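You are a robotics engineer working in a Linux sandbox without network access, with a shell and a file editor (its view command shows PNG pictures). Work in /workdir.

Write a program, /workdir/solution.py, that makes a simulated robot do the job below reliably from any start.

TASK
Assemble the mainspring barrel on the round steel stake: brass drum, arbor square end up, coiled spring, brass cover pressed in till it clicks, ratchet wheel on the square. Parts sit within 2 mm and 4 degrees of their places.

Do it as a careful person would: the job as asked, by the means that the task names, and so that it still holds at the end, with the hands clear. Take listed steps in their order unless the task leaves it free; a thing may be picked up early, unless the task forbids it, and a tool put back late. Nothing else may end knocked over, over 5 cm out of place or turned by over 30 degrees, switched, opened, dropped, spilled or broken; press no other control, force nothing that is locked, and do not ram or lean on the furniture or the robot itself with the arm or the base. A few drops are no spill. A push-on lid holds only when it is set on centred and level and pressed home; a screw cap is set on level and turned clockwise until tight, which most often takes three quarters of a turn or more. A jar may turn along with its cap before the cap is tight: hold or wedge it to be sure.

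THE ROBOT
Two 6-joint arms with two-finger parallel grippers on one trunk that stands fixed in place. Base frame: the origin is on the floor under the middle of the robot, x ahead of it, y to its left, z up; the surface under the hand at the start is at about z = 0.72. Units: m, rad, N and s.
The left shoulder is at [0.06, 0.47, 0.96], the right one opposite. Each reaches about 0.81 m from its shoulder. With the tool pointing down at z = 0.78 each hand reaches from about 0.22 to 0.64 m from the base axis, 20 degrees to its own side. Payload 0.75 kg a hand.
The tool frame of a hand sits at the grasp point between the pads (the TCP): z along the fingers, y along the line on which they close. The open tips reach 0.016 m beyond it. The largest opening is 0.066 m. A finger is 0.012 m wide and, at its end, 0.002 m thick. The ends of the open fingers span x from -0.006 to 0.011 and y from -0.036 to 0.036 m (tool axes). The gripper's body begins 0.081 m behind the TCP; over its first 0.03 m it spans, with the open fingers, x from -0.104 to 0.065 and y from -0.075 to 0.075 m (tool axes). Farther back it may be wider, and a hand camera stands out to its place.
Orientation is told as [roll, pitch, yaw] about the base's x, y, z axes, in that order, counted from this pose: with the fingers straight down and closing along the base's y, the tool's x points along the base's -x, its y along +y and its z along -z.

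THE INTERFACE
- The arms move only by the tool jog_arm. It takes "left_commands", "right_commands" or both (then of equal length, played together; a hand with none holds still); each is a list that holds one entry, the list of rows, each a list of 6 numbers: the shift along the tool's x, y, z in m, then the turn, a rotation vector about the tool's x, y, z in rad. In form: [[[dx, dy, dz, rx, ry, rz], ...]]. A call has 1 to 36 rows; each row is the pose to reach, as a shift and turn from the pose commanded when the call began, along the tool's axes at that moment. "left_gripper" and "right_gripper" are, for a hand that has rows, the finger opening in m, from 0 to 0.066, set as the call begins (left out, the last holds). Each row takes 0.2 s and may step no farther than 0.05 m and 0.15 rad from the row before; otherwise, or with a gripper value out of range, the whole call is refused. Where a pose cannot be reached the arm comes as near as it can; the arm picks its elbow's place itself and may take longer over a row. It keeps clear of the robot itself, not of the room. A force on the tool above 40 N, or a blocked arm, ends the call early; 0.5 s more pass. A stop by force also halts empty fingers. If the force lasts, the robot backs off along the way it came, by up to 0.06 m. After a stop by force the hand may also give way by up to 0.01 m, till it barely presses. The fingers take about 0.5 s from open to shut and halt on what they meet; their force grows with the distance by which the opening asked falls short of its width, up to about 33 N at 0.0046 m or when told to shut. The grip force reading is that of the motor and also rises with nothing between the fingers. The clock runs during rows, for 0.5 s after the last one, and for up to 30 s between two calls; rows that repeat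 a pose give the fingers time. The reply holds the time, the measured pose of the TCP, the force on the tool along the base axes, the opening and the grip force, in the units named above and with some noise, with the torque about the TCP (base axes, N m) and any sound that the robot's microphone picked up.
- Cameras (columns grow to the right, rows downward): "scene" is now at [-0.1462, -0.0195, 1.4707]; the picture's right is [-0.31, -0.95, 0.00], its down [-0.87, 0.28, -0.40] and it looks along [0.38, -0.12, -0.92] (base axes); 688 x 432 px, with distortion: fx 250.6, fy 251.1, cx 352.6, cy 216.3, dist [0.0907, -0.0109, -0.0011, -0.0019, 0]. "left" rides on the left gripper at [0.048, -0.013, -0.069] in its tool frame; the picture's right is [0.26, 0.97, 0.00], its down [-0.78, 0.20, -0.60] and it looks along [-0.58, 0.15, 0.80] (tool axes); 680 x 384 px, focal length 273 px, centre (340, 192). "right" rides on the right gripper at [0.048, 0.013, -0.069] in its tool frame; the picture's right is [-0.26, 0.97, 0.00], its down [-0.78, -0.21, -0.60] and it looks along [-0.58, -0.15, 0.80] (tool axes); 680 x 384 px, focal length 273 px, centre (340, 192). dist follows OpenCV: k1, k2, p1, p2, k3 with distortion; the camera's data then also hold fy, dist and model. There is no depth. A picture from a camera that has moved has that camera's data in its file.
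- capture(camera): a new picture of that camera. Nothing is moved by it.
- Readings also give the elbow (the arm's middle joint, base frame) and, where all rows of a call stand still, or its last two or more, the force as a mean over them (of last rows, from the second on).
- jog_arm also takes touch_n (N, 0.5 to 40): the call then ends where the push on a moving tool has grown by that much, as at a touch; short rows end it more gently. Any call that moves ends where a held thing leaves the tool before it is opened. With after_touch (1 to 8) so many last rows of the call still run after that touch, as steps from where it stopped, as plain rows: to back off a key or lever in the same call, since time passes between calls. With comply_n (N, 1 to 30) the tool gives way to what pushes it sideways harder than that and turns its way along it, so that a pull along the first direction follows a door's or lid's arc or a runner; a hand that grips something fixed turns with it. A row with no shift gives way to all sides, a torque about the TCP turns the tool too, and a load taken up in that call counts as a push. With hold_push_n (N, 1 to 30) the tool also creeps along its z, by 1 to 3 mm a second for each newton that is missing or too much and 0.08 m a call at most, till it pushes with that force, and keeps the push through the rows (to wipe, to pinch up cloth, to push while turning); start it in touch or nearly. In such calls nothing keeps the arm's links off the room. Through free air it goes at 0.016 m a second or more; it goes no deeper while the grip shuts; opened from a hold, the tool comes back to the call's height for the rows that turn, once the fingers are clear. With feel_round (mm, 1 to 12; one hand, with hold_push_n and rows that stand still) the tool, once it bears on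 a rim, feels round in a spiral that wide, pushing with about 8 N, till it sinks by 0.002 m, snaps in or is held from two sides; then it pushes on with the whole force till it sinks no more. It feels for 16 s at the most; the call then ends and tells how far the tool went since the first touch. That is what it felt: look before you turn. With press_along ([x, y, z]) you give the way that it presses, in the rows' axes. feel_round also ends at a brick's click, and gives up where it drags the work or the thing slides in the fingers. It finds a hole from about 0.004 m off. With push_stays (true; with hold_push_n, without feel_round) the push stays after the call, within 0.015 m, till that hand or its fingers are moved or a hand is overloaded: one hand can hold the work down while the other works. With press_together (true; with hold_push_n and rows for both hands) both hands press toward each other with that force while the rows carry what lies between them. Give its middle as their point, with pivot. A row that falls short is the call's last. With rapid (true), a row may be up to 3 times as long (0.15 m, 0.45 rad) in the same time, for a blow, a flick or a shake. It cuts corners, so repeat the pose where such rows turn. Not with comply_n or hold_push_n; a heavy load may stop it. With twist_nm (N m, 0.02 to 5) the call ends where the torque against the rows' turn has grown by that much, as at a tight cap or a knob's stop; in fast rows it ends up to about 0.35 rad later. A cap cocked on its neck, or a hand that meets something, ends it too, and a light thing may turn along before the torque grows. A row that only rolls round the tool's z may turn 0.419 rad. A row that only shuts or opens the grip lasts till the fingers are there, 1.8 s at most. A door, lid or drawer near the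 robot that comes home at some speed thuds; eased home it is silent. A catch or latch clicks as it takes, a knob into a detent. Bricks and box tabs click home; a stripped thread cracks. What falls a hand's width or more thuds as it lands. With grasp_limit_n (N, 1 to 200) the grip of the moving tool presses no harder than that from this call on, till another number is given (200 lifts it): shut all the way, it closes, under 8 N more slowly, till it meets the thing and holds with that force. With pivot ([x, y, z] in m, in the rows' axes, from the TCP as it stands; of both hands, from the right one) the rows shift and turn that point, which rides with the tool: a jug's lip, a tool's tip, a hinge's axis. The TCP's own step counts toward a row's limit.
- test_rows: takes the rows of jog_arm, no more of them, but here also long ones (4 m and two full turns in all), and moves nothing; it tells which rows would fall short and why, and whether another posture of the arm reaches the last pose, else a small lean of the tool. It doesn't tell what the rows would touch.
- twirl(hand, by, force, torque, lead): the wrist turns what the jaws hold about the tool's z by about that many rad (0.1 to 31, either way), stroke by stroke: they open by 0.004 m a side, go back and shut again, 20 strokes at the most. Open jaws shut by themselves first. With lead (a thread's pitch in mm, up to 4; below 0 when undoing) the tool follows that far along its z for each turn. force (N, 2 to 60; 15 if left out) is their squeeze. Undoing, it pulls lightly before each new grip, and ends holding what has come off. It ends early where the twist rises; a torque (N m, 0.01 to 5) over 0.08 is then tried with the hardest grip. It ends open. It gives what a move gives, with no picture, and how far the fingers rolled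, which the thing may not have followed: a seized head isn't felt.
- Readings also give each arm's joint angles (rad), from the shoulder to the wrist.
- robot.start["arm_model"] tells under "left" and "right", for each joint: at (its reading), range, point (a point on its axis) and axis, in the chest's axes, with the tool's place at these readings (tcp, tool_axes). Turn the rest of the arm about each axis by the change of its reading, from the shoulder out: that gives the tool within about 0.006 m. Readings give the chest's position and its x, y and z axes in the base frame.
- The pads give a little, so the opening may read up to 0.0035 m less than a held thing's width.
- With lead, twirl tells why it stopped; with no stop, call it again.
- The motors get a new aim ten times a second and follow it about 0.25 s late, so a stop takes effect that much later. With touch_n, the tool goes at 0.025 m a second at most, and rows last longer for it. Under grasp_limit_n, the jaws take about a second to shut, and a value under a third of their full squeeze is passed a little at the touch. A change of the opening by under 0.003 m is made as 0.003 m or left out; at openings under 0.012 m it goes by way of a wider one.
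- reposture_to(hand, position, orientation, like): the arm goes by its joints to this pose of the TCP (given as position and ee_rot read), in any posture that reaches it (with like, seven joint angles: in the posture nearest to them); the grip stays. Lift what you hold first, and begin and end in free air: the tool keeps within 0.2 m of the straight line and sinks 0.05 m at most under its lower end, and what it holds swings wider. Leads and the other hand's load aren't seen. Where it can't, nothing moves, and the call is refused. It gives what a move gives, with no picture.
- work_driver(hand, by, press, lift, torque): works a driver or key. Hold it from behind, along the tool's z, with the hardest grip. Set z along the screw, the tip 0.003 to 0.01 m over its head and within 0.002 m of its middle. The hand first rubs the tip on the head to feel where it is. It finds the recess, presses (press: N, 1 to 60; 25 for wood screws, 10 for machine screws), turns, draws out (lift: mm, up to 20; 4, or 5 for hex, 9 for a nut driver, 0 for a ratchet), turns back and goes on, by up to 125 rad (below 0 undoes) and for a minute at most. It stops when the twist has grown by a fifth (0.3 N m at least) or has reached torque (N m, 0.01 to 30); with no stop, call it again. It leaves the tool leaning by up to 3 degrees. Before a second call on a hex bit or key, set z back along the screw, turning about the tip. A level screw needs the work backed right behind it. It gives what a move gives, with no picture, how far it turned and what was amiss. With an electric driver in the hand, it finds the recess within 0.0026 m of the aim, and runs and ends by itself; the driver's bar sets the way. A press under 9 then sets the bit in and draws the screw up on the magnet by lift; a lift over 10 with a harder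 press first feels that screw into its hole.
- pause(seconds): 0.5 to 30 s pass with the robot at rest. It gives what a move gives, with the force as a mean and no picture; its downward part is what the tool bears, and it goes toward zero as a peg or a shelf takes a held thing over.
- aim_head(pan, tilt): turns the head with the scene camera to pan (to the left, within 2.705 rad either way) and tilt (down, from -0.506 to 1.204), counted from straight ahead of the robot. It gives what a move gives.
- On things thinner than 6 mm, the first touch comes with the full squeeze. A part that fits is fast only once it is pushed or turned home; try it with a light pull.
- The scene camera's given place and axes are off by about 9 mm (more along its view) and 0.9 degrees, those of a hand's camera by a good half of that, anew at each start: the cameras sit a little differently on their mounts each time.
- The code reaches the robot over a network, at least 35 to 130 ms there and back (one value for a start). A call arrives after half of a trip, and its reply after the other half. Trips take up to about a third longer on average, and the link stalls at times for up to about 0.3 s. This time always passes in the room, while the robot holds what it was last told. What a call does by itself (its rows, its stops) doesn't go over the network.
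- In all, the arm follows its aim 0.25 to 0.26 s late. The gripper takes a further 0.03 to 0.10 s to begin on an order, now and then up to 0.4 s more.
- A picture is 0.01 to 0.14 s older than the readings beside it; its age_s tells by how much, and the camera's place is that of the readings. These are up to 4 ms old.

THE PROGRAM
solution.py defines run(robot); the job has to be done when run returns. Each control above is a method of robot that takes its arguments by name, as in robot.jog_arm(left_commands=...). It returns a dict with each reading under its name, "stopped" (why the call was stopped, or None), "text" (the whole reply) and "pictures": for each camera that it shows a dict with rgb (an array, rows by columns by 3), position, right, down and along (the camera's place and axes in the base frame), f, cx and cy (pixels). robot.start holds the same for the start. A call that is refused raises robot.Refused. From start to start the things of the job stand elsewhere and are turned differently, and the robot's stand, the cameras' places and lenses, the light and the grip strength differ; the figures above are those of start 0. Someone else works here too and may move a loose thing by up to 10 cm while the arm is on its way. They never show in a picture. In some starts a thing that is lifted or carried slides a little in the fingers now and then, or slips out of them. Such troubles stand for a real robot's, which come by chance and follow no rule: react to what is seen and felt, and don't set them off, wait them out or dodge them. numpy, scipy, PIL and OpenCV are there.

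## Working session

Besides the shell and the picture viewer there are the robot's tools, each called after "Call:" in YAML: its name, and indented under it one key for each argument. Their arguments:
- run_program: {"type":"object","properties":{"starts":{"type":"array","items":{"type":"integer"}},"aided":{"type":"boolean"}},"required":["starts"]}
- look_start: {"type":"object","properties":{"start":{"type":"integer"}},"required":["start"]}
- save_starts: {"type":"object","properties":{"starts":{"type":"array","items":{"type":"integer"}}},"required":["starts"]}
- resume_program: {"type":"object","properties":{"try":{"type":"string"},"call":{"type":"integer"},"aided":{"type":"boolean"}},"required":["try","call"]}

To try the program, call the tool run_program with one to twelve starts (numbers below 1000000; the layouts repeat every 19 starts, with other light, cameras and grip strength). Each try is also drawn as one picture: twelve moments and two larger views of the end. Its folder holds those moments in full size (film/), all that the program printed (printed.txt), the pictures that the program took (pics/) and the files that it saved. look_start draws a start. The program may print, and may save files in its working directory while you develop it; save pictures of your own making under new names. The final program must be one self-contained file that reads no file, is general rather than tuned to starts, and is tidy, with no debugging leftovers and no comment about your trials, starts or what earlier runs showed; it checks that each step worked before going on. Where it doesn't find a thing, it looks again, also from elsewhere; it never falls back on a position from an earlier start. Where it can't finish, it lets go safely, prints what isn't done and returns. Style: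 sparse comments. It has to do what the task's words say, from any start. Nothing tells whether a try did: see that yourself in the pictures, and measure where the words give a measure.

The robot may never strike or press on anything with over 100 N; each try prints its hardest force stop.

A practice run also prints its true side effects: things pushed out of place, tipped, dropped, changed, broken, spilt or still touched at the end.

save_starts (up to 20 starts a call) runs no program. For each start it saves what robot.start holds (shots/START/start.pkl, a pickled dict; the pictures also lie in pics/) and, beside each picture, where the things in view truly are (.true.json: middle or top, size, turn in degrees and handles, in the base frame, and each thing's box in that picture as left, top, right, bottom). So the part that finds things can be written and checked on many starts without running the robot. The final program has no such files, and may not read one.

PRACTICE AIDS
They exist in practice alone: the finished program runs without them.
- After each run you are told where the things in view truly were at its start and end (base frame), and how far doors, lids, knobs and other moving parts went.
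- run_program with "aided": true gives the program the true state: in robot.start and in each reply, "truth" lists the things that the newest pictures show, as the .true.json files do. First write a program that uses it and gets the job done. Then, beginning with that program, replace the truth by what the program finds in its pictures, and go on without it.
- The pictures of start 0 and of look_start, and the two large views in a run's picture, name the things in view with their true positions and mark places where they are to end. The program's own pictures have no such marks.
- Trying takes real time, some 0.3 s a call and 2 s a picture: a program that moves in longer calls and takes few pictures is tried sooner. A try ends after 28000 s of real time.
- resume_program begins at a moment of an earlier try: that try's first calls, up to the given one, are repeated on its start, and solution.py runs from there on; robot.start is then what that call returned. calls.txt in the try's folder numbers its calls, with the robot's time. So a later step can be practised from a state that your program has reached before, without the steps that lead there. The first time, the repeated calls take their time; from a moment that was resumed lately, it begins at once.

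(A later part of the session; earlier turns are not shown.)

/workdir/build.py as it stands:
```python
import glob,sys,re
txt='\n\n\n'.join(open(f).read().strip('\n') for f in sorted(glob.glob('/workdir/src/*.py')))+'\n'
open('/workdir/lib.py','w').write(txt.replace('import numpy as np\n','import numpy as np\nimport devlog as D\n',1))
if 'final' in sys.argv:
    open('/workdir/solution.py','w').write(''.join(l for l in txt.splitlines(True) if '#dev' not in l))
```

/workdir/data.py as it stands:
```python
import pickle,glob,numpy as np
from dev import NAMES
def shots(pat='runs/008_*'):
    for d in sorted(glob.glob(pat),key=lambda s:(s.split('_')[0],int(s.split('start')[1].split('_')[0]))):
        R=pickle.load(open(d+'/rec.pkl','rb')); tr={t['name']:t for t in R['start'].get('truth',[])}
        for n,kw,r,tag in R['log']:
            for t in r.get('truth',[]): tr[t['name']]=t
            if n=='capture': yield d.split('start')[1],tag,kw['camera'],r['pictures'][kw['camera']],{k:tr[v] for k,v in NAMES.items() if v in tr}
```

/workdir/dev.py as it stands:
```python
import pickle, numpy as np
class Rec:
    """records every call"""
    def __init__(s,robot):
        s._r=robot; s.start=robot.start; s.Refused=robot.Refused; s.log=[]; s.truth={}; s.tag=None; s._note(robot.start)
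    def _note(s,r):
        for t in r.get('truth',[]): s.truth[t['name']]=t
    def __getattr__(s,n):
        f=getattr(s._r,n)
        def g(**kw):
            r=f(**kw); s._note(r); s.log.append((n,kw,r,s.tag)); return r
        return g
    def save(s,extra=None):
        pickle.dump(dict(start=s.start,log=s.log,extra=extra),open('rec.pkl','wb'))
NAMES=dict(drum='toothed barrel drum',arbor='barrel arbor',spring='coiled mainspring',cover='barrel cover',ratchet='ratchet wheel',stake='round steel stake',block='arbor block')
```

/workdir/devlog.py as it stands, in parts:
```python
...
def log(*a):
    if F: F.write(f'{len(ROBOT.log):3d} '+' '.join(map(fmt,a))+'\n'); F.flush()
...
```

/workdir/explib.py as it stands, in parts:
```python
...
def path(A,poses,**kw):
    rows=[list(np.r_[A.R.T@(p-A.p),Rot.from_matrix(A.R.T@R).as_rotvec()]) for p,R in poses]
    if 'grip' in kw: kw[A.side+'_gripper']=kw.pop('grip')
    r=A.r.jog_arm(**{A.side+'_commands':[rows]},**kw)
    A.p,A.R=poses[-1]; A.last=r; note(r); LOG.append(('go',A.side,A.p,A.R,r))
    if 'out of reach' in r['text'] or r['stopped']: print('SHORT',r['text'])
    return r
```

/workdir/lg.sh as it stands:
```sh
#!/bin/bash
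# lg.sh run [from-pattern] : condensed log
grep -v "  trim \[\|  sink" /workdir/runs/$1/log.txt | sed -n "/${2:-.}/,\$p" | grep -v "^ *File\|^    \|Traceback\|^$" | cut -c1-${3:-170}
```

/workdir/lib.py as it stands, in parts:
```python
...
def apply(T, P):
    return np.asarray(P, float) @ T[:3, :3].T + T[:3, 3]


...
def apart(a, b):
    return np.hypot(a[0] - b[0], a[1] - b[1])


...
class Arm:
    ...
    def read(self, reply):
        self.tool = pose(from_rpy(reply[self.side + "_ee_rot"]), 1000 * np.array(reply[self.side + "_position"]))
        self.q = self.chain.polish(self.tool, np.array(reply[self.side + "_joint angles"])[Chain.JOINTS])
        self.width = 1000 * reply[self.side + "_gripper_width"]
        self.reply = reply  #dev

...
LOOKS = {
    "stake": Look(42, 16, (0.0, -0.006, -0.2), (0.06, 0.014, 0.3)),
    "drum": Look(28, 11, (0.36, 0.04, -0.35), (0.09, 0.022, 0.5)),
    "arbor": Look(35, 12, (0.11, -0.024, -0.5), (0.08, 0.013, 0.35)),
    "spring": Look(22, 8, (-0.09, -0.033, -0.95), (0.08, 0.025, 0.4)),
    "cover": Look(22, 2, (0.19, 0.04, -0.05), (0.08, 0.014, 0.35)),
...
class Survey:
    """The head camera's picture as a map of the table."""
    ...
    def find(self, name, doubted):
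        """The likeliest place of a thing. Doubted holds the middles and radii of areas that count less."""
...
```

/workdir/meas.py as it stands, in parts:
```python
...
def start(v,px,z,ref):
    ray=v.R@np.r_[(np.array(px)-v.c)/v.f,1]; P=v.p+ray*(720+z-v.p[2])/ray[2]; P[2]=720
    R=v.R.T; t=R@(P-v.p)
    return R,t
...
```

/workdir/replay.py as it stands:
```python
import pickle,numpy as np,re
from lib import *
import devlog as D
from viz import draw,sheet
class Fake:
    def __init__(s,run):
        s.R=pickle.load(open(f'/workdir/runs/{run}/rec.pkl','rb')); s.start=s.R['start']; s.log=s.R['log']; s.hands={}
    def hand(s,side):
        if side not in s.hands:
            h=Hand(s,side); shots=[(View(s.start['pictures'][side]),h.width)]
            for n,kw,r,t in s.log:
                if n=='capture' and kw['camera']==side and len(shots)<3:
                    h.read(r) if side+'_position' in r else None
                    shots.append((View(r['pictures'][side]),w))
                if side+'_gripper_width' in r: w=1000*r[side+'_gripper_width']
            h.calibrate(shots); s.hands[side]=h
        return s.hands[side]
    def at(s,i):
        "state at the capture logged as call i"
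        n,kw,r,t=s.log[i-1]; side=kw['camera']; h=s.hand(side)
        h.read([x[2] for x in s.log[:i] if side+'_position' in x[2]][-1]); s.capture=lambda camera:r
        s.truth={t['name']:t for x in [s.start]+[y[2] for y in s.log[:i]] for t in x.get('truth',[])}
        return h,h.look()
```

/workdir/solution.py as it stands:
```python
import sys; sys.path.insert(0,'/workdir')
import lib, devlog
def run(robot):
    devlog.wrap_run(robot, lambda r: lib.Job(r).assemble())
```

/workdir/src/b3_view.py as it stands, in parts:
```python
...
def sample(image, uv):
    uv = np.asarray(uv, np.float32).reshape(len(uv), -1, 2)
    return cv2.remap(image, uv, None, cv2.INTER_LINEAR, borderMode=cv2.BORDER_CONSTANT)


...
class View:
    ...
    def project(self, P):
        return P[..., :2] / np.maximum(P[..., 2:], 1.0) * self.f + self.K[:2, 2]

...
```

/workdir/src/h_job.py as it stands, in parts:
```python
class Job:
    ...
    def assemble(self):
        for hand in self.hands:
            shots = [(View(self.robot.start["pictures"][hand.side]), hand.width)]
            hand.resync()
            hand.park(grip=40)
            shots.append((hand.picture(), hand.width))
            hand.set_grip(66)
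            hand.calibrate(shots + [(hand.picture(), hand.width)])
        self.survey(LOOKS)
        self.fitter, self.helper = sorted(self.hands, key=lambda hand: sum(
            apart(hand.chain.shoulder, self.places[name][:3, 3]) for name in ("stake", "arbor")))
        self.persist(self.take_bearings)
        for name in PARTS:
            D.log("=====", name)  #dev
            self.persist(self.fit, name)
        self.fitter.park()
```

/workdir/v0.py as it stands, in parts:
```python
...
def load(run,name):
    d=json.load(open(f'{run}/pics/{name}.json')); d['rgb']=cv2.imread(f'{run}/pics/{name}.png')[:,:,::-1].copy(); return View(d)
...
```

Call:
run_program:
  starts: [16,0,9]
  aided: true

```text
start 16: the program ran to its end; ended at 236 s after 174 calls; force stops 0; side effects: none; picture: runs/014_start16/film.png
truly, at the start (base frame, m): toothed barrel drum middle [0.447, 0.207, 0.731], turned -78.0 degrees; barrel arbor middle [0.345, 0.265, 0.758], turned -108.0 degrees; coiled mainspring middle [0.283, 0.043, 0.727], turned 12.0 degrees; ratchet wheel middle [0.384, -0.061, 0.726], turned -52.0 degrees; barrel cover middle [0.329, 0.142, 0.725], turned 80.0 degrees; round steel stake middle [0.42, 0.1, 0.735], turned -90.0 degrees; steel parts tray middle [0.56, 0.325, 0.729], turned 92.0 degrees; arbor block middle [0.345, 0.265, 0.731], turned -108.0 degrees; solder reel middle [0.545, 0.205, 0.732], turned 90.0 degrees; socket switch middle [0.578, 0.084, 0.751], turned to -12.0 degrees (shut -12.0, open 12.0); soldering iron rest middle [0.67, 0.23, 0.736], turned 90.0 degrees; lighter button middle [0.687, -0.062, 0.725], slid to -0.0 (shut 0.0, open 0.004); orange lighter middle [0.723, -0.064, 0.725], turned -174.0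 degrees
truly, at the end (base frame, m): toothed barrel drum middle [0.421, 0.1, 0.757], turned -84.0 degrees; barrel arbor middle [0.421, 0.1, 0.766], turned -119.0 degrees; ratchet wheel middle [0.384, -0.061, 0.726], turned -52.0 degrees; barrel cover middle [0.421, 0.1, 0.772], turned 83.0 degrees; round steel stake middle [0.42, 0.1, 0.735], turned -90.0 degrees; socket switch middle [0.578, 0.084, 0.751], turned to -12.0 degrees (shut -12.0, open 12.0); solder reel middle [0.545, 0.205, 0.732], turned 90.0 degrees; arbor block middle [0.345, 0.266, 0.731], turned -108.0 degrees; steel parts tray middle [0.56, 0.325, 0.729], turned 92.0 degrees; tub lid middle [0.538, -0.625, 0.756], turned 90.0 degrees; soldering iron rest middle [0.67, 0.23, 0.736], turned 90.0 degrees; black screw tub middle [0.538, -0.625, 0.739], turned 90.0 degrees; orange lighter middle [0.723, -0.064, 0.725], turned -174.0 degrees; time setting knob middle [0.785, -0.11, 0.725], turned 59.0 degrees
truly, parts that move: socket switch turns from -12 (shut) to 12 (open) degrees: -12 at the start, -12 to -12 on the way, -12 at the end; lighter button slides from 0 (shut) to 4 (open) mm: -0 at the start, -0 to -0 on the way, -0 at the end
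EXC ValueError('cannot reshape array of size 0 into shape (0,newaxis,2)')

start 0: the program ran to its end; ended at 295 s after 210 calls; force stops 0; side effects: none; picture: runs/014_start0/film.png
truly, at the start (base frame, m): toothed barrel drum middle [0.315, 0.176, 0.731], turned 76.0 degrees; barrel arbor middle [0.405, 0.2, 0.758], turned -85.0 degrees; coiled mainspring middle [0.44, 0.11, 0.727], turned 66.0 degrees; ratchet wheel middle [0.32, -0.096, 0.726], turned 10.0 degrees; barrel cover middle [0.33, -0.326, 0.725], turned 128.0 degrees; arbor block middle [0.405, 0.2, 0.731], turned -85.0 degrees; round steel stake middle [0.42, 0.0, 0.735], turned -90.0 degrees; solder reel middle [0.545, 0.105, 0.732], turned 90.0 degrees; socket switch middle [0.578, -0.016, 0.751], turned to -12.0 degrees (shut -12.0, open 12.0); steel parts tray middle [0.56, 0.225, 0.729], turned 92.0 degrees; soldering iron rest middle [0.67, 0.13, 0.736], turned 90.0 degrees; lighter button middle [0.687, -0.162, 0.725], slid to -0.0 (shut 0.0, open 0.004)
truly, at the end (base frame, m): toothed barrel drum middle [0.42, 0.0, 0.757], turned 39.0 degrees; barrel arbor middle [0.42, 0.0, 0.766], turned -119.0 degrees; ratchet wheel middle [0.32, -0.096, 0.726], turned 10.0 degrees; barrel cover middle [0.42, 0.0, 0.772], turned 88.0 degrees; round steel stake middle [0.42, 0.001, 0.735], turned -90.0 degrees; arbor block middle [0.405, 0.201, 0.731], turned -85.0 degrees; steel parts tray middle [0.56, 0.225, 0.729], turned 92.0 degrees; soldering iron rest middle [0.67, 0.13, 0.736], turned 90.0 degrees; tub lid middle [0.538, -0.725, 0.756], turned 90.0 degrees; black screw tub middle [0.538, -0.725, 0.739], turned 90.0 degrees; orange lighter middle [0.723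, -0.164, 0.725], turned -174.0 degrees
truly, parts that move: socket switch turns from -12 (shut) to 12 (open) degrees: -12 at the start, -12 to -12 on the way, -12 at the end; lighter button slides from 0 (shut) to 4 (open) mm: -0 at the start, -0 to -0 on the way, -0 at the end
EXC ValueError('cannot reshape array of size 0 into shape (0,newaxis,2)')

start 9: the program ran to its end; ended at 294 s after 232 calls; force stops 0; side effects: none; picture: runs/014_start9/film.png
truly, at the start (base frame, m): toothed barrel drum middle [0.388, 0.16, 0.731], turned 172.0 degrees; barrel arbor middle [0.408, 0.286, 0.758], turned -106.0 degrees; coiled mainspring middle [0.307, 0.25, 0.727], turned -140.0 degrees; ratchet wheel middle [0.463, 0.139, 0.726], turned -51.0 degrees; barrel cover middle [0.399, -0.122, 0.725], turned -32.0 degrees; round steel stake middle [0.42, 0.05, 0.735], turned -90.0 degrees; arbor block middle [0.408, 0.286, 0.731], turned -106.0 degrees; socket switch middle [0.578, 0.034, 0.751], turned to -12.0 degrees (shut -12.0, open 12.0); steel parts tray middle [0.56, 0.275, 0.729], turned 92.0 degrees; solder reel middle [0.545, 0.155, 0.732], turned 90.0 degrees; lighter button middle [0.687, -0.112, 0.725], slid to -0.0 (shut 0.0, open 0.004)
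truly, at the end (base frame, m): toothed barrel drum middle [0.421, 0.049, 0.757], turned 23.0 degrees; barrel arbor middle [0.421, 0.049, 0.766], turned -159.0 degrees; ratchet wheel middle [0.463, 0.139, 0.726], turned -51.0 degrees; barrel cover middle [0.421, 0.049, 0.772], turned -97.0 degrees; round steel stake middle [0.42, 0.05, 0.735], turned -90.0 degrees; socket switch middle [0.578, 0.034, 0.751], turned to -12.0 degrees (shut -12.0, open 12.0); solder reel middle [0.545, 0.155, 0.732], turned 90.0 degrees; arbor block middle [0.409, 0.285, 0.731], turned -106.0 degrees; steel parts tray middle [0.56, 0.275, 0.729], turned 92.0 degrees; soldering iron rest middle [0.67, 0.18, 0.736], turned 90.0 degrees; tub lid middle [0.538, -0.675, 0.756], turned 90.0 degrees; black screw tub middle [0.538, -0.675, 0.739], turned 90.0 degrees; orange lighter middle [0.723, -0.114, 0.725], turned -174.0 degrees
truly, parts that move: socket switch turns from -12 (shut) to 12 (open) degrees: -12 at the start, -12 to -12 on the way, -12 at the end; lighter button slides from 0 (shut) to 4 (open) mm: -0 at the start, -0 to -0 on the way, -0 at the end
EXC ValueError('cannot reshape array of size 0 into shape (0,newaxis,2)')
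```

```bash
cd /workdir && ./lg.sh 014_start9 "=====" 150 | cut -c1-150; tail -25 runs/014_start9/log.txt | cut -c1-150
```

```text
 21 ===== drum
 22 yaw left 4.58 cost 0.09 [1.0 0.9 1.3 -0.4 1.3 -0.6]
 24 refind drum 1.82 d [8.5 4.8 -3.8] sag [-3.5 0.4 2.1] at [387.4 149.4 716.2]
 25 yaw left 0.13 cost 0.12 [0.7 1.0 1.2 0.3 1.4 0.6]
 27 refind drum 1.74 d [1.0 5.8 -5.1] sag [-1.9 3.1 2.8] at [388.4 155.2 711.1]
 28 yaw left 0.13 cost -0.99 [0.6 0.9 1.3 0.3 1.3 0.6]
 30 refind drum 1.80 d [-0.3 1.2 0.5] sag [-2.1 3.2 2.7] at [388.1 156.4 711.5]
 32 refind drum 1.81 d [0.0 0.3 0.2] sag [-1.7 3.2 2.9] at [388.1 156.7 711.7]
 36 gripped 52.50 [0.9 0.2 13.8] 27.00
 39 held drum 1.71 [-0.1 -0.0 13.1] tilt [-25.1 0.4] spin -8.08 w 52.50
 40 yaw left 3.80 cost -0.83 [1.0 1.0 1.0 -0.4 1.2 -1.4]
 42 held drum 1.60 [-0.1 0.1 12.7] tilt [-25.4 0.5] spin -8.08 w 52.50
 42 refind stake 1.89 d [-1.1 -0.4 0.1] sag [-2.1 -2.9 2.7] at [414.5 36.0 718.5]
 45 held drum 1.63 [-0.1 0.0 12.8] tilt [-25.4 0.4] spin -8.08 w 52.50
 45 refind stake 1.78 d [0.3 -0.2 0.6] sag [-2.1 -2.9 2.7] at [414.9 35.8 719.1]
 52 down [0.4 -0.0 25.6] lag [-2.1 1.0 17.3 -4.2 -6.0 4.6] [-5.1, 10.9, 3.2]
 53 end [0.5 0.1 25.7] lag [-3.2 5.0 9.0 -0.9 1.3 4.3] [-4.8, 10.9, 3.4]
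 59 refind stake 1.67 d [-1.3 0.3 -1.1] sag [-3.6 -3.1 2.0] at [413.5 36.1 718.0]
 59   seat drum 2.20 [-0.1 -0.1 26.2] tilt [0.0 0.0] spin -149.74 (array([420.,  50., 757.]), 0, 23.0)
 59 ===== arbor
 60 yaw left 4.71 cost 0.10 [0.7 0.7 1.7 -0.5 1.1 -0.6]
 62   arbor alone 0.52
 62 refind arbor 2.01 d [9.1 4.2 -2.6] sag [-3.7 0.7 1.8] at [408.9 276.5 727.4]
 63 yaw left 4.71 cost -0.99 [0.7 0.7 1.7 -0.4 1.1 -0.6]
 65   arbor alone 0.51
 65 refind arbor 2.04 d [-0.1 -0.1 -0.1] sag [-3.5 0.8 1.9] at [408.9 276.4 727.3]
 67   arbor alone 0.59
 67 refind arbor 2.01 d [-0.3 -0.5 -0.4] sag [-3.4 0.7 2.0] at [408.6 276.0 726.9]
 73 gripped 12.50 [-1.1 -0.8 23.9] 26.80
 76 held arbor 1.84 [-0.9 -0.3 23.8] tilt [-25.9 0.5] spin 163.19 w 12.50
 77 yaw left 3.80 cost -0.91 [1.1 1.0 1.1 -0.5 1.2 -1.3]
 79 held arbor 1.50 [-0.8 -0.2 23.8] tilt [-26.2 0.3] spin 163.37 w 12.50
 79 refind stake 1.64 d [-0.1 -0.0 -0.4] sag [-3.2 -2.5 2.1] at [413.5 36.1 717.4]
 79   seat drum 2.21 [-0.4 -0.3 26.2] tilt [0.0 0.0] spin -149.71 (array([420.,  50., 757.]), 0, 23.0)
 82 held arbor 1.68 [-0.8 -0.2 23.7] tilt [-26.2 0.2] spin 163.21 w 12.50
 82 refind stake 1.54 d [1.1 0.1 1.2] sag [-3.2 -2.4 2.1] at [414.7 36.3 718.6]
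 90 down [-0.5 0.3 21.5] lag [-2.0 8.1 2.2 -0.7 -1.0 -1.8] [0.6, 0.2, 2.8]
 92 end [0.2 -0.3 16.9] lag [2.7 3.4 15.3 -4.8 3.2 -1.0] [-5.6, 10.5, 6.4]
 98 refind stake 1.67 d [-0.2 0.2 0.0] sag [-3.2 -1.9 2.1] at [414.5 36.5 718.7]
 98   seat drum 2.30 [-0.4 -0.3 25.9] tilt [0.0 0.0] spin -149.71 (array([420.,  49., 757.]), 0, 22.0)
 98   seat arbor 2.04 [-0.1 -0.4 17.7] tilt [-0.0 0.3] spin 21.46 (array([420.,  49., 766.]), 0, -158.0)
 98 ===== spring
 99 yaw left 4.19 cost 0.11 [1.1 0.6 2.0 -0.6 0.8 -0.6]
101 refind spring 2.11 d [6.6 -2.1 -3.9] sag [-3.2 -1.9 2.1] at [302.5 232.2 716.1]
102 yaw left 4.19 cost -1.00 [1.1 0.6 2.0 -0.6 0.8 -0.6]
104 refind spring 1.99 d [-0.3 2.5 -0.6] sag [-3.2 -1.9 2.1] at [302.2 234.7 715.5]
106 refind spring 2.01 d [0.1 0.1 -0.6] sag [-3.2 -1.9 2.1] at [302.3 234.8 714.9]
111 gripped 40.30 [-0.2 0.3 10.8] 26.60
114 held spring 2.07 [0.0 -0.4 10.9] tilt [-25.5 0.7] spin 117.41 w 40.30
115 yaw left 3.80 cost -0.89 [1.1 1.0 1.1 -0.5 1.2 -1.3]
117 held spring 1.65 [0.1 -0.4 10.8] tilt [-25.1 0.0] spin 117.66 w 40.30
117 refind stake 1.71 d [-0.1 0.2 -0.5] sag [-3.3 -1.6 2.0] at [414.4 36.7 718.1]
117   seat drum 2.37 [-0.6 -0.3 26.2] tilt [0.0 0.0] spin -149.71 (array([420.,  49., 757.]), 0, 22.0)
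117   seat arbor 1.81 [-0.2 -0.6 17.6] tilt [0.2 0.4] spin 22.33 (array([420.,  49., 766.]), 0, -158.0)
119 held spring 1.82 [0.2 -0.7 10.8] tilt [-26.7 -1.0] spin 117.72 w 40.30
119 refind stake 1.50 d [0.4 0.1 0.8] sag [-3.3 -1.6 2.0] at [414.9 36.9 719.0]
124 held spring 1.92 [0.3 -0.7 10.3] tilt [-26.9 -1.1] spin 117.69 w 40.30
124 refind stake 1.58 d [0.2 -0.0 -0.1] sag [-3.3 -1.6 2.1] at [415.1 36.9 718.9]
132   trim end [-0.2 0.9 -0.7]
135 down [0.1 0.2 41.6] lag [-2.3 14.1 -5.1 4.9 5.5 -0.2] [1.1, -2.2, 1.9]
136 end [-0.3 0.1 41.3] lag [-1.6 14.2 -4.2 4.9 6.9 0.9] [1.2, -1.5, 0.5]
142 refind stake 1.57 d [2.8 0.2 1.5] sag [-2.1 0.3 2.6] at [418.0 37.1 720.4]
142   seat drum 2.47 [-0.3 -0.4 25.4] tilt [0.0 0.0] spin -149.71 (array([421.,  49., 757.]), 0, 22.0)
142   seat arbor 1.89 [0.3 -0.4 17.7] tilt [-2.1 0.5] spin 19.81 (array([420.,  50., 766.]), 0, -161.0)
142   seat spring 2.19 [-1.9 -0.5 34.9] tilt [0.0 0.0] spin -21.70 (array([421.,  49., 757.]), 0, -163.0)
142 ===== cover
144 yaw right 0.13 cost 0.15 [0.7 1.0 1.1 0.2 1.4 0.5]
146 refind cover 1.96 d [19.7 10.6 6.3] sag [0.0 -3.3 0.0] at [402.8 -126.1 726.3]
147 yaw right 0.13 cost -0.76 [0.7 1.1 0.8 0.3 1.6 0.5]
149 refind cover 1.87 d [-0.2 1.9 1.1] sag [0.3 -3.5 0.2] at [402.6 -124.2 727.4]
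151 refind cover 1.89 d [0.2 0.1 0.4] sag [0.4 -3.5 0.2] at [402.8 -124.1 727.8]
153 gripped 15.00 [-0.0 0.6 5.7] 27.00
156 held cover 1.84 [0.3 0.1 5.9] tilt [-24.9 0.0] spin -8.50 w 15.00
156 spot [390.0 -70.0 727.8]
157 yaw right 5.89 cost 0.06 [0.7 1.1 1.0 0.4 1.4 1.0]
179 yaw left 2.09 cost 11.18 [1.0 1.0 1.1 0.1 0.6 3.0]
182 refind cover 2.19 d [-9.7 -3.1 -7.7] sag [1.1 -2.1 4.2] at [383.1 -70.4 719.5]
190 yaw left 1.96 cost 26.09 [1.0 1.0 1.2 0.1 0.5 2.8]
192 refind cover 2.25 d [-0.7 -0.2 0.7] sag [1.3 -2.1 4.3] at [382.4 -70.6 720.2]
194 refind cover 2.06 d [0.3 -0.0 -0.1] sag [1.6 -1.9 4.4] at [382.7 -70.7 720.1]
197 gripped 14.70 [1.5 -0.2 6.1] 27.00
200 held cover 1.81 [0.1 0.0 6.2] tilt [-26.4 -0.4] spin -139.27 w 14.70
202 yaw left 1.31 cost 0.13 [0.7 0.8 1.4 0.6 0.8 1.6]
204 held cover 1.80 [0.0 0.0 6.2] tilt [-27.0 -0.9] spin -139.03 w 14.70
204 refind stake 1.72 d [4.2 7.7 -8.0] sag [-1.0 1.2 3.2] at [422.1 44.8 712.4]
204   seat drum 2.44 [0.1 -0.1 26.7] tilt [0.0 0.0] spin -149.88 (array([421.,  49., 757.]), 0, 22.0)
204   seat arbor 0.00 [0.4 -0.5 17.7] tilt [-2.1 0.5] spin 19.64 (array([420.,  50., 766.]), 0, -161.0)
204   seat spring 2.55 [-0.5 -1.4 33.1] tilt [0.0 -0.0] spin -21.87 (array([421.,  49., 757.]), 0, -163.0)
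206 held cover 1.83 [0.1 -0.0 6.3] tilt [-26.7 -0.7] spin -139.13 w 14.70
206 refind stake 1.31 d [-1.4 0.9 0.7] sag [-1.0 1.2 3.2] at [420.7 45.7 713.1]
214   trim end [1.4 -0.5 1.0]
218 down [0.2 2.3 66.1] lag [-2.9 5.5 15.7 -4.5 -5.2 -4.4] [-4.3, 4.0, 0.6]
223 end [-0.3 -0.9 48.4] lag [2.6 0.8 7.8 -1.8 17.1 -3.4] [-8.8, 8.1, 10.6]
224 press [-0.2 -1.0 48.2] lag [2.7 -3.7 4.1 7.5 16.0 -7.1] [-7.4, 6.2, 14.7]
225 press [-0.1 -1.2 47.7] lag [4.6 -9.4 3.0 13.2 9.3 -10.2] [-7.4, 5.2, 15.2]
226 TOLD ['heard: snap']
226 press [-0.1 -0.8 46.4] lag [6.2 -14.3 2.8 16.7 2.8 -7.5] [-3.9, 2.8, 18.7]
232 refind stake 1.58 d [-0.7 -2.7 0.8] sag [0.2 3.0 3.8] at [420.0 43.0 713.9]
ValueError: cannot reshape array of size 0 into shape (0,newaxis,2)
232 real 277.19
  File "/workdir/lib.py", line 1212, in fit
    self.seat(name)
    ~~~~~~~~~^^^^^^
  File "/workdir/lib.py", line 1184, in seat
    self.inspect()
    ~~~~~~~~~~~~^^
  File "/workdir/lib.py", line 978, in inspect
    found = {name: self.fit_on_stake(view, name) for name in self.seats}
                   ~~~~~~~~~~~~~~~~~^^^^^^^^^^^^
  File "/workdir/lib.py", line 994, in fit_on_stake
    score, T = (view.softened(1.0) if name == "spring" else view).settle(Group([(SHAPES[name], np.eye(4))], screens), T, prior)
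               ~~~~~~~~~~~~~~~~~~~~~~~~~~~~~~~~~~~~~~~~~~~~~~~~~~~~~~~~~^^^^^^^^^^^^^^^^^^^^^^^^^^^^^^^^^^^^^^^^^^^^^^^^^^^^^^^
  File "/workdir/lib.py", line 364, in settle
    T = self.fit(shape, T, prior, (3.0, 2.2, 1.6, 1.2, 0.8, 0.5))
  File "/workdir/lib.py", line 347, in fit
    P, ways, _ = self.outline(shape, T)
                 ~~~~~~~~~~~~^^^^^^^^^^
  File "/workdir/lib.py", line 316, in outline
    free = sample(self.free, self.project(apply(T, P))).ravel() > 0
           ~~~~~~^^^^^^^^^^^^^^^^^^^^^^^^^^^^^^^^^^^^^^
  File "/workdir/lib.py", line 261, in sample
    uv = np.asarray(uv, np.float32).reshape(len(uv), -1, 2)
ValueError: cannot reshape array of size 0 into shape (0,newaxis,2)

232 real 277.19
```

```bash
cd /workdir && python3 - <<'EOF'
s=open('src/b3_view.py').read()
s=s.replace('''        free = sample(self.free, self.project(apply(T, P))).ravel() > 0
        return P[free], ways[free], free.mean()''','''        if not len(P):
            return P, ways, 0.0
        free = sample(self.free, self.project(apply(T, P))).ravel() > 0
        return P[free], ways[free], free.mean()''')
open('src/b3_view.py','w').write(s)
s=open('src/h_job.py').read()
s=s.replace('''            D.log("=====", name)  #dev
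''','''            D.log("=====", name)  #dev
            D.checkpoint(self, name)  #dev
''')
open('src/h_job.py','w').write(s)
s=open('devlog.py').read()
s+='''
import pickle
def checkpoint(job,name):
    if not F: return
    rs=[job,*job.hands]; r=job.robot; reps=[h.reply for h in job.hands]
    for o in rs: o.robot=None
    for h in job.hands: h.reply=None
    pickle.dump(job,open(f'ck_{name}_{len(ROBOT.log)}.pkl','wb'))
    for o in rs: o.robot=r
    for h,x in zip(job.hands,reps): h.reply=x
def restore(robot,run,name):
    import glob
    job=pickle.load(open(glob.glob(f'/workdir/runs/{run}/ck_{name}_*.pkl')[0],'rb'))
    for o in [job,*job.hands]: o.robot=robot
    r=robot.pause(seconds=0.5)
    for h in job.hands: h.read(r)
    return job
'''
open('devlog.py','w').write(s)
EOF
python3 build.py && python3 -c "import lib"; tail -1 runs/014_start*/log.txt
```

```text
tail: option used in invalid context -- 1
```

Call:
run_program:
  starts: [16,1,5,10]
  aided: true

```text
start 16: the program ran to its end; ended at 320 s after 234 calls; force stops 0; side effects: none; picture: runs/015_start16/film.png
truly, at the start (base frame, m): toothed barrel drum middle [0.447, 0.207, 0.731], turned -78.0 degrees; barrel arbor middle [0.345, 0.265, 0.758], turned -108.0 degrees; coiled mainspring middle [0.283, 0.043, 0.727], turned 12.0 degrees; ratchet wheel middle [0.384, -0.061, 0.726], turned -52.0 degrees; barrel cover middle [0.329, 0.142, 0.725], turned 80.0 degrees; round steel stake middle [0.42, 0.1, 0.735], turned -90.0 degrees; steel parts tray middle [0.56, 0.325, 0.729], turned 92.0 degrees; arbor block middle [0.345, 0.265, 0.731], turned -108.0 degrees; solder reel middle [0.545, 0.205, 0.732], turned 90.0 degrees; socket switch middle [0.578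, 0.084, 0.751], turned to -12.0 degrees (shut -12.0, open 12.0); soldering iron rest middle [0.67, 0.23, 0.736], turned 90.0 degrees; lighter button middle [0.687, -0.062, 0.725], slid to -0.0 (shut 0.0, open 0.004); orange lighter middle [0.723, -0.064, 0.725], turned -174.0 degrees
truly, at the end (base frame, m): toothed barrel drum middle [0.42, 0.1, 0.757], turned -123.0 degrees; barrel arbor middle [0.42, 0.1, 0.766], turned -119.0 degrees; ratchet wheel middle [0.421, 0.099, 0.783], turned -29.0 degrees; barrel cover middle [0.42, 0.1, 0.772], turned 82.0 degrees; tub lid middle [0.538, -0.625, 0.756], turned 90.0 degrees; black screw tub middle [0.538, -0.625, 0.739], turned 90.0 degrees; steel parts tray middle [0.56, 0.325, 0.729], turned 92.0 degrees; arbor block middle [0.345, 0.266, 0.731], turned -108.0 degrees; solder reel middle [0.545, 0.205, 0.732], turned 90.0 degrees; stacked circuit board middle [0.721, -0.68, 0.746], turned 90.0 degrees
truly, parts that move: socket switch turns from -12 (shut) to 12 (open) degrees: -12 at the start, -12 to -12 on the way, -12 at the end; lighter button slides from 0 (shut) to 4 (open) mm: -0 at the start, -0 to -0 on the way, -0 at the end
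trouble: the drum was not found

start 1: the program ran to its end; ended at 153 s after 117 calls; force stops 0; side effects: wb spring is still touched; picture: runs/015_start1/film.png
truly, at the start (base frame, m): toothed barrel drum middle [0.397, 0.131, 0.731], turned 168.0 degrees; barrel arbor middle [0.456, 0.241, 0.758], turned -87.0 degrees; coiled mainspring middle [0.334, -0.146, 0.727], turned -38.0 degrees; ratchet wheel middle [0.33, -0.043, 0.726], turned -90.0 degrees; barrel cover middle [0.494, -0.094, 0.725], turned 62.0 degrees; arbor block middle [0.456, 0.241, 0.731], turned -87.0 degrees; steel parts tray middle [0.56, 0.225, 0.729], turned 92.0 degrees; solder reel middle [0.545, 0.105, 0.732], turned 90.0 degrees; round steel stake middle [0.42, 0.0, 0.735], turned -90.0 degrees; socket switch middle [0.578, -0.016, 0.751], turned to -12.0 degrees (shut -12.0, open 12.0); soldering iron rest middle [0.67, 0.13, 0.736], turned 90.0 degrees
truly, at the end (base frame, m): toothed barrel drum middle [0.42, -0.001, 0.757], turned 122.0 degrees; barrel arbor middle [0.42, -0.001, 0.766], turned -132.0 degrees; coiled mainspring middle [0.335, -0.144, 0.814], turned -39.0 degrees; ratchet wheel middle [0.33, -0.043, 0.726], turned -90.0 degrees; barrel cover middle [0.494, -0.094, 0.725], turned 62.0 degrees; round steel stake middle [0.42, 0.0, 0.735], turned -90.0 degrees; socket switch middle [0.578, -0.016, 0.751], turned to -12.0 degrees (shut -12.0, open 12.0); solder reel middle [0.545, 0.105, 0.732], turned 90.0 degrees; arbor block middle [0.456, 0.242, 0.731], turned -87.0 degrees; soldering iron rest middle [0.67, 0.13, 0.736], turned 90.0 degrees; steel parts tray middle [0.56, 0.225, 0.729], turned 92.0 degrees
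truly, parts that move: socket switch turns from -12 (shut) to 12 (open) degrees: -12 at the start, -12 to -12 on the way, -12 at the end
EXC TypeError("unsupported operand type(s) for -: 'NoneType' and 'float'")

start 5: the program ran to its end; ended at 88 s after 71 calls; force stops 0; side effects: none; picture: runs/015_start5/film.png
truly, at the start (base frame, m): toothed barrel drum middle [0.572, 0.211, 0.731], turned -91.0 degrees; barrel arbor middle [0.474, 0.266, 0.758], turned -71.0 degrees; coiled mainspring middle [0.371, 0.166, 0.727], turned 38.0 degrees; ratchet wheel middle [0.505, -0.018, 0.726], turned -178.0 degrees; barrel cover middle [0.412, -0.05, 0.725], turned -31.0 degrees; arbor block middle [0.474, 0.266, 0.731], turned -71.0 degrees; round steel stake middle [0.52, 0.1, 0.735], turned -90.0 degrees; solder reel middle [0.645, 0.205, 0.732], turned 90.0 degrees
truly, at the end (base frame, m): toothed barrel drum middle [0.52, 0.099, 0.757], turned -97.0 degrees; barrel arbor middle [0.474, 0.266, 0.758], turned -71.0 degrees; coiled mainspring middle [0.371, 0.166, 0.727], turned 38.0 degrees; ratchet wheel middle [0.505, -0.018, 0.726], turned -178.0 degrees; barrel cover middle [0.412, -0.05, 0.725], turned -31.0 degrees; round steel stake middle [0.52, 0.1, 0.735], turned -90.0 degrees; arbor block middle [0.474, 0.266, 0.731], turned -71.0 degrees; solder reel middle [0.645, 0.205, 0.732], turned 90.0 degrees; steel parts tray middle [0.66, 0.325, 0.729], turned 92.0 degrees; soldering iron rest middle [0.77, 0.23, 0.736], turned 90.0 degrees; tub lid middle [0.638, -0.625, 0.756], turned 90.0 degrees; black screw tub middle [0.638, -0.625, 0.739], turned 90.0 degrees; orange lighter middle [0.823, -0.064, 0.725], turned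 -174.0 degrees
truly, parts that move: socket switch turns from -12 (shut) to 12 (open) degrees: -12 at the start, -12 to -12 on the way, -12 at the end; lighter button slides from 0 (shut) to 4 (open) mm: -0 at the start, -0 to -0 on the way, -0 at the end
trouble: no pose of the hand reaches there
trouble: no pose of the hand reaches there
trouble: no pose of the hand reaches there
trouble: no pose of the hand reaches there
EXC Trouble('no pose of the hand reaches there')

start 10: the program ran to its end; ended at 18 s after 12 calls; force stops 0; side effects: none; picture: runs/015_start10/film.png
truly, at the start (base frame, m): toothed barrel drum middle [0.499, 0.107, 0.731], turned 75.0 degrees; barrel arbor middle [0.412, 0.192, 0.758], turned -80.0 degrees; coiled mainspring middle [0.48, -0.199, 0.727], turned 126.0 degrees; ratchet wheel middle [0.452, -0.096, 0.726], turned -6.0 degrees; barrel cover middle [0.573, -0.094, 0.725], turned 116.0 degrees; arbor block middle [0.412, 0.192, 0.731], turned -80.0 degrees; round steel stake middle [0.52, 0.0, 0.735], turned -90.0 degrees
truly, at the end (base frame, m): toothed barrel drum middle [0.499, 0.107, 0.731], turned 75.0 degrees; barrel arbor middle [0.412, 0.192, 0.758], turned -80.0 degrees; coiled mainspring middle [0.48, -0.199, 0.727], turned 126.0 degrees; ratchet wheel middle [0.452, -0.096, 0.726], turned -6.0 degrees; barrel cover middle [0.573, -0.094, 0.725], turned 116.0 degrees; tub lid middle [0.638, -0.725, 0.756], turned 90.0 degrees; black screw tub middle [0.638, -0.725, 0.739], turned 90.0 degrees; arbor block middle [0.412, 0.192, 0.731], turned -80.0 degrees
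trouble: no pose of the hand reaches there
trouble: no pose of the hand reaches there
trouble: no pose of the hand reaches there
trouble: no pose of the hand reaches there
EXC Trouble('no pose of the hand reaches there')
```

```bash
cd /workdir && ./lg.sh 015_start16 "===== ratchet" 150; echo; tail -n 22 runs/015_start1/log.txt | cut -c1-150; echo;  ./lg.sh 015_start5 . 150 | tail -n 32; ./lg.sh 015_start10 . 150
```

```text
191 ===== ratchet
192 yaw left 2.88 cost 0.17 [1.2 1.1 0.9 -0.4 0.9 -2.1]
194 refind ratchet 1.36 d [4.1 1.6 -3.5] sag [-0.5 0.5 1.7] at [380.6 -63.0 716.5]
195 yaw left 2.88 cost -0.89 [1.1 1.1 1.0 -0.5 0.8 -2.0]
197 refind ratchet 2.31 d [0.3 1.6 2.5] sag [-0.8 0.2 1.6] at [381.0 -61.4 719.0]
199 refind ratchet 2.30 d [0.1 0.2 -0.2] sag [-0.6 0.2 1.7] at [381.1 -61.2 718.8]
203 gripped 13.80 [0.2 -0.1 7.0] 32.90
206 held ratchet 1.88 [0.1 -0.1 6.6] tilt [-25.7 -0.6] spin -123.10 w 13.80
207 yaw left 3.28 cost 0.10 [1.0 0.7 1.6 -0.6 0.8 -1.7]
209 held ratchet 1.92 [0.2 -0.1 6.7] tilt [-25.9 -0.2] spin -123.12 w 13.80
209 refind stake 1.68 d [-2.8 2.1 0.8] sag [-0.4 0.8 1.8] at [416.2 99.2 717.0]
209   seat drum 2.42 [-0.0 0.2 26.8] tilt [0.0 -0.0] spin -37.95 (array([420., 100., 757.]), 0, -123.0)
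209   seat arbor 2.33 [0.2 -0.2 17.8] tilt [-0.4 0.3] spin 61.26 (array([420.,  99., 766.]), 0, -120.0)
209   seat spring 0.00 [-0.2 0.0 29.8] tilt [-0.0 0.0] spin 8.94 (array([420., 100., 757.]), 0, 23.0)
209   seat cover 2.48 [0.2 -0.1 46.6] tilt [0.0 0.0] spin 1.23 (array([420., 100., 772.]), 0, 82.0)
211 held ratchet 1.77 [0.2 -0.1 6.7] tilt [-25.6 -0.2] spin -123.10 w 13.80
211 refind stake 1.76 d [-0.2 0.0 0.9] sag [-0.4 0.8 1.8] at [416.2 99.2 717.8]
219   trim end [0.7 0.4 -0.1]
223 down [0.5 0.0 68.3] lag [0.5 8.0 7.1 3.5 14.5 0.7] [-3.5, 5.1, 1.6]
227 end [0.9 -0.5 57.9] lag [-0.9 -0.5 -2.1 0.2 12.0 -2.4] [-1.8, 3.1, 9.3]
233 refind stake 1.61 d [0.5 -0.7 0.7] sag [0.2 1.3 2.1] at [416.7 98.6 718.5]
233   seat drum 2.50 [0.4 -0.2 25.0] tilt [0.0 -0.0] spin -37.95 (array([420., 100., 757.]), 0, -123.0)
233   seat arbor 2.06 [0.1 -0.3 17.8] tilt [-0.2 1.1] spin 62.74 (array([420., 100., 766.]), 1, -119.0)
233   seat spring 0.00 [-0.0 0.1 29.8] tilt [0.0 0.0] spin 8.94 (array([420., 100., 757.]), 0, 23.0)
233   seat cover 3.39 [0.0 0.1 46.0] tilt [0.0 0.0] spin 1.23 (array([420., 100., 772.]), 0, 82.0)
233   seat ratchet 1.30 [-0.1 0.1 58.1] tilt [0.0 0.0] spin 60.81 (array([421.,  99., 783.]), 0, -29.0)
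234 real 333.14

    ~~~~~~~~~~^^^^^^
  File "/workdir/lib.py", line 1103, in fetch
    self.put_down(self.helper)
    ~~~~~~~~~~~~~^^^^^^^^^^^^^
  File "/workdir/lib.py", line 1087, in put_down
    yaw = self.choose_yaw(hand, lambda y: [stance(y, spot + UP * z, hand.held) for z in (CLEAR, 0)],
                          self.obstacles(name), PARTS[name].width + 14)
  File "/workdir/lib.py", line 1030, in choose_yaw
    if cost < np.inf and hand.reaches([frames[0], shifted(frames[-1], -20 * UP)]):
                         ~~~~~~~~~~~~^^^^^^^^^^^^^^^^^^^^^^^^^^^^^^^^^^^^^^^^^^^^
  File "/workdir/lib.py", line 698, in reaches
    return "fall short" not in self.robot.test_rows(**self.rows(aims))["text"]
                                                      ~~~~~~~~~^^^^^^
  File "/workdir/lib.py", line 583, in rows
    steps = [back @ self.chain.forward(q)[0] for q in aims]
                    ~~~~~~~~~~~~~~~~~~^^^
  File "/workdir/lib.py", line 497, in forward
    for a, p, d in zip(self.axis, self.point, q - self.at):
                                              ~~^~~~~~~~~
TypeError: unsupported operand type(s) for -: 'NoneType' and 'float'

117 real 163.25

 13 yaw left 3.67 cost 0.23 [0.8 1.0 1.0 -0.5 1.1 -1.6]
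 15 refind stake 1.93 d [6.1 -2.6 4.9] sag [4.2 -4.1 2.0] at [526.3 99.2 724.9]
 17 refind stake 1.83 d [-1.3 0.6 1.6] sag [4.2 -4.1 2.0] at [524.9 99.8 726.5]
 19 refind stake 0.44 d [0.0 0.0 0.0] sag [4.2 -4.1 2.0] at [524.9 99.8 726.5]
 19 ===== drum
 25 yaw left 3.80 cost 0.49 [0.7 1.0 1.1 -0.6 1.1 -1.5]
 27 refind drum 1.75 d [29.7 -13.1 23.3] sag [2.4 -3.9 1.1] at [593.8 195.2 743.3]
 28 yaw left 3.80 cost -0.91 [0.7 1.1 0.9 -0.6 1.2 -1.6]
 30 refind drum 1.77 d [-13.6 15.3 -18.0] sag [5.6 -3.7 2.7] at [580.2 210.5 725.4]
 31 yaw left 3.80 cost -0.80 [0.7 1.1 0.9 -0.6 1.2 -1.6]
 33 refind drum 1.70 d [-1.3 -0.5 1.4] sag [5.2 -3.7 2.5] at [578.9 210.0 726.8]
 35 refind drum 1.64 d [0.3 -0.2 -0.2] sag [5.1 -3.5 2.5] at [579.2 209.8 726.6]
 41 gripped 53.10 [0.1 -0.6 13.6] 33.20
 44 held drum 1.49 [0.1 0.2 15.3] tilt [-25.7 0.1] spin 139.62 w 53.10
 45 yaw left 3.67 cost -0.29 [0.9 1.1 0.8 -0.5 1.3 -1.6]
 47 held drum 1.44 [0.2 0.2 15.1] tilt [-25.9 -0.1] spin 139.63 w 53.10
 47 refind stake 1.87 d [1.8 -4.8 1.5] sag [5.8 -4.6 2.8] at [526.7 95.0 728.0]
 50 held drum 1.39 [0.1 0.2 15.0] tilt [-26.0 -0.0] spin 139.62 w 53.10
 50 refind stake 1.65 d [1.1 4.0 -0.6] sag [5.8 -4.6 2.8] at [527.9 99.0 727.4]
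 58   trim end [1.1 -0.2 1.5]
 62 down [0.3 -0.4 28.8] lag [-1.5 0.3 1.3 0.9 10.8 3.3] [-10.5, 11.5, 7.4]
 64 stirred [0.2 0.7 25.4] lag [0.7 2.0 13.4 -10.7 1.0 10.3] [-0.6, -0.1, 10.1]
 65 end [0.1 0.6 25.4] lag [4.5 3.2 19.0 -9.7 -4.0 7.0] [-2.8, 1.2, 9.2]
 71 refind stake 1.60 d [0.0 -1.5 0.2] sag [5.7 -3.9 2.8] at [527.9 97.6 727.6]
 71   seat drum 2.15 [-0.0 -0.1 26.1] tilt [0.0 0.0] spin -7.47 (array([520.,  99., 757.]), 0, -97.0)
 71 ===== arbor
 71 TROUBLE Trouble('no pose of the hand reaches there')
 71 TROUBLE Trouble('no pose of the hand reaches there')
 71 TROUBLE Trouble('no pose of the hand reaches there')
 71 TROUBLE Trouble('no pose of the hand reaches there')
lib.Trouble: no pose of the hand reaches there
 71 real 94.97
  5 calibrated left 0.84 [3.0 -1.8 -2.5]
 10 calibrated right 0.94 [0.7 -3.0 -2.4]
 12 survey stake [545.7 -21.5 720.0] 0.30 (array([520.,   0., 735.]), 0, -90.0)
 12 survey drum [512.7 86.7 720.0] 0.26 (array([499., 107., 731.]), 0, 75.0)
 12 survey arbor [425.2 171.3 730.0] 0.34 (array([412., 192., 758.]), 0, -80.0)
 12 survey spring [497.4 -225.6 720.0] 0.44 (array([ 480., -199.,  727.]), 0, 126.0)
 12 survey cover [588.1 -119.7 720.0] 0.25 (array([573., -94., 725.]), 0, 116.0)
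 12 survey ratchet [463.7 -119.5 720.0] 0.37 (array([452., -96., 726.]), 0, -6.0)
 12 TROUBLE Trouble('no pose of the hand reaches there')
 12 TROUBLE Trouble('no pose of the hand reaches there')
 12 TROUBLE Trouble('no pose of the hand reaches there')
 12 TROUBLE Trouble('no pose of the hand reaches there')
lib.Trouble: no pose of the hand reaches there
 12 real 16.16
```

```bash
cd /workdir && head -n 8 runs/015_start5/log.txt | cut -c1-150; python3 - <<'EOF'
from replay import *
import cv2
F=Fake('015_start5')
for i,(n,kw,r,t) in enumerate(F.log):
    if n=='capture' and kw['camera']=='scene':
        im=r['pictures']['scene']['rgb']; cv2.imwrite('tmp/s.png',cv2.resize(im[60:260,150:550,::-1],None,fx=2,fy=2,interpolation=cv2.INTER_CUBIC))
EOF
```

```text
  5 calibrated left 0.82 [-1.0 2.8 1.0]
 10 calibrated right 0.95 [-9.3 1.0 12.1]
 12 survey stake [520.2 101.8 720.0] 0.20 (array([520., 100., 735.]), 0, -90.0)
 12 survey drum [558.0 210.9 720.0] 0.10 (array([572., 211., 731.]), 0, -91.0)
 12 survey arbor [744.1 244.1 730.0] 0.14 (array([474., 266., 758.]), 0, -71.0)
 12 survey spring [358.9 164.3 720.0] 0.16 (array([371., 166., 727.]), 0, 38.0)
 12 survey cover [468.4 19.9 720.0] 0.10 (array([412., -50., 725.]), 0, -31.0)
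 12 survey ratchet [493.6 -19.9 720.0] 0.12 (array([505., -18., 726.]), 0, -178.0)
```

View /workdir/tmp/s.png

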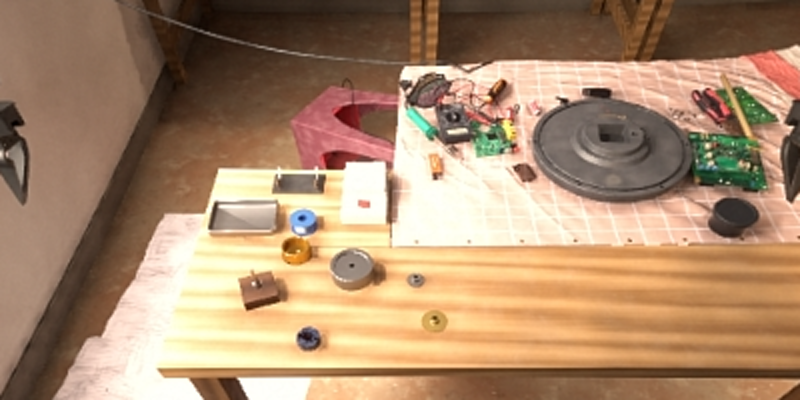

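Call:
save_starts:
  starts: [100,101,102,103,104,105,106,107,108,109,110,111,112,113,114,115,116,117,118,119]

```text
shots/100: start.pkl, pics/000_scene.true.json, pics/000_right.true.json, pics/000_left.true.json
shots/101: start.pkl, pics/000_scene.true.json, pics/000_right.true.json, pics/000_left.true.json
shots/102: start.pkl, pics/000_scene.true.json, pics/000_right.true.json, pics/000_left.true.json
shots/103: start.pkl, pics/000_scene.true.json, pics/000_right.true.json, pics/000_left.true.json
shots/104: start.pkl, pics/000_scene.true.json, pics/000_right.true.json, pics/000_left.true.json
shots/105: start.pkl, pics/000_scene.true.json, pics/000_right.true.json, pics/000_left.true.json
shots/106: start.pkl, pics/000_scene.true.json, pics/000_right.true.json, pics/000_left.true.json
shots/107: start.pkl, pics/000_scene.true.json, pics/000_right.true.json, pics/000_left.true.json
shots/108: start.pkl, pics/000_scene.true.json, pics/000_right.true.json, pics/000_left.true.json
shots/109: start.pkl, pics/000_scene.true.json, pics/000_right.true.json, pics/000_left.true.json
shots/110: start.pkl, pics/000_scene.true.json, pics/000_right.true.json, pics/000_left.true.json
shots/111: start.pkl, pics/000_scene.true.json, pics/000_right.true.json, pics/000_left.true.json
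shots/112: start.pkl, pics/000_scene.true.json, pics/000_right.true.json, pics/000_left.true.json
shots/113: start.pkl, pics/000_scene.true.json, pics/000_right.true.json, pics/000_left.true.json
shots/114: start.pkl, pics/000_scene.true.json, pics/000_right.true.json, pics/000_left.true.json
shots/115: start.pkl, pics/000_scene.true.json, pics/000_right.true.json, pics/000_left.true.json
shots/116: start.pkl, pics/000_scene.true.json, pics/000_right.true.json, pics/000_left.true.json
shots/117: start.pkl, pics/000_scene.true.json, pics/000_right.true.json, pics/000_left.true.json
shots/118: start.pkl, pics/000_scene.true.json, pics/000_right.true.json, pics/000_left.true.json
shots/119: start.pkl, pics/000_scene.true.json, pics/000_right.true.json, pics/000_left.true.json
```

```bash
cd /workdir && cat scenes.py; ls shots | wc -l
```

```text
from data import shots
import cv2,numpy as np,pickle,json,glob,os
from dev import NAMES
def scenes():
    if os.path.exists('tmp/scenes.pkl'): return pickle.load(open('tmp/scenes.pkl','rb'))
    out=[(st,pic,tr) for st,tag,cam,pic,tr in shots() if tag=='scene']
    for s in range(19):
        S=pickle.load(open(f'shots/{s}/start.pkl','rb')); T={t['name']:t for t in json.load(open(f'shots/{s}/pics/000_scene.true.json'))['things']}
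        out.append((f's{s}',S['pictures']['scene'],{k:T[v] for k,v in NAMES.items() if v in T}))
    pickle.dump(out,open('tmp/scenes.pkl','wb')); return out
39
```

```bash
cd /workdir && cat > scenes.py <<'EOF'
import cv2,numpy as np,pickle,json,glob,os
from dev import NAMES
def scenes(fresh=False):
    if os.path.exists('tmp/scenes.pkl') and not fresh: return pickle.load(open('tmp/scenes.pkl','rb'))
    out=[]; seen=set()
    for f in sorted(glob.glob('runs/*/rec.pkl'))[::-1]:
        st=f.split('start')[1].split('/')[0]
        if st in seen: continue
        R=pickle.load(open(f,'rb'))
        for n,kw,r,t in R['log']:
            if n=='capture' and kw['camera']=='scene' and 'truth' in r:
                T={t['name']:t for t in r['truth']}
                out.append(('r'+st,r['pictures']['scene'],{k:T[v] for k,v in NAMES.items() if v in T})); seen.add(st); break
    for d in sorted(os.listdir('shots'),key=int):
        S=pickle.load(open(f'shots/{d}/start.pkl','rb')); T={t['name']:t for t in json.load(open(f'shots/{d}/pics/000_scene.true.json'))['things']}
        out.append((f's{d}',S['pictures']['scene'],{k:T[v] for k,v in NAMES.items() if v in T}))
    pickle.dump(out,open('tmp/scenes.pkl','wb')); return out
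EOF
cat > tsurv.py <<'EOF'
from scenes import *
from lib import *
import sys
S=scenes('fresh' in sys.argv); bad=0
for tag,pic,tr in S:
    sv=Survey(pic); places={}; row=[]
    for n in LOOKS:
        p=sv.find(n,[(q,25+0.5*LOOKS[m].radius) for m,q in places.items()]); places[n]=p
        if n in tr:
            e=apart(p,1000*np.array(tr[n]['centre']))
            if e>42: row.append(f'{n} {e:.0f} pk {sv.peak:.2f}'); bad+=1
    if row: print(tag,row)
print(len(S),'bad',bad)
EOF
python3 tsurv.py fresh
```

```text
r5 ['arbor 271 pk 0.14', 'cover 90 pk 0.10']
s103 ['ratchet 627 pk 0.33']
s106 ['arbor 43 pk 0.10', 'ratchet 295 pk 0.22']
s112 ['ratchet 192 pk 0.08']
55 bad 6
```

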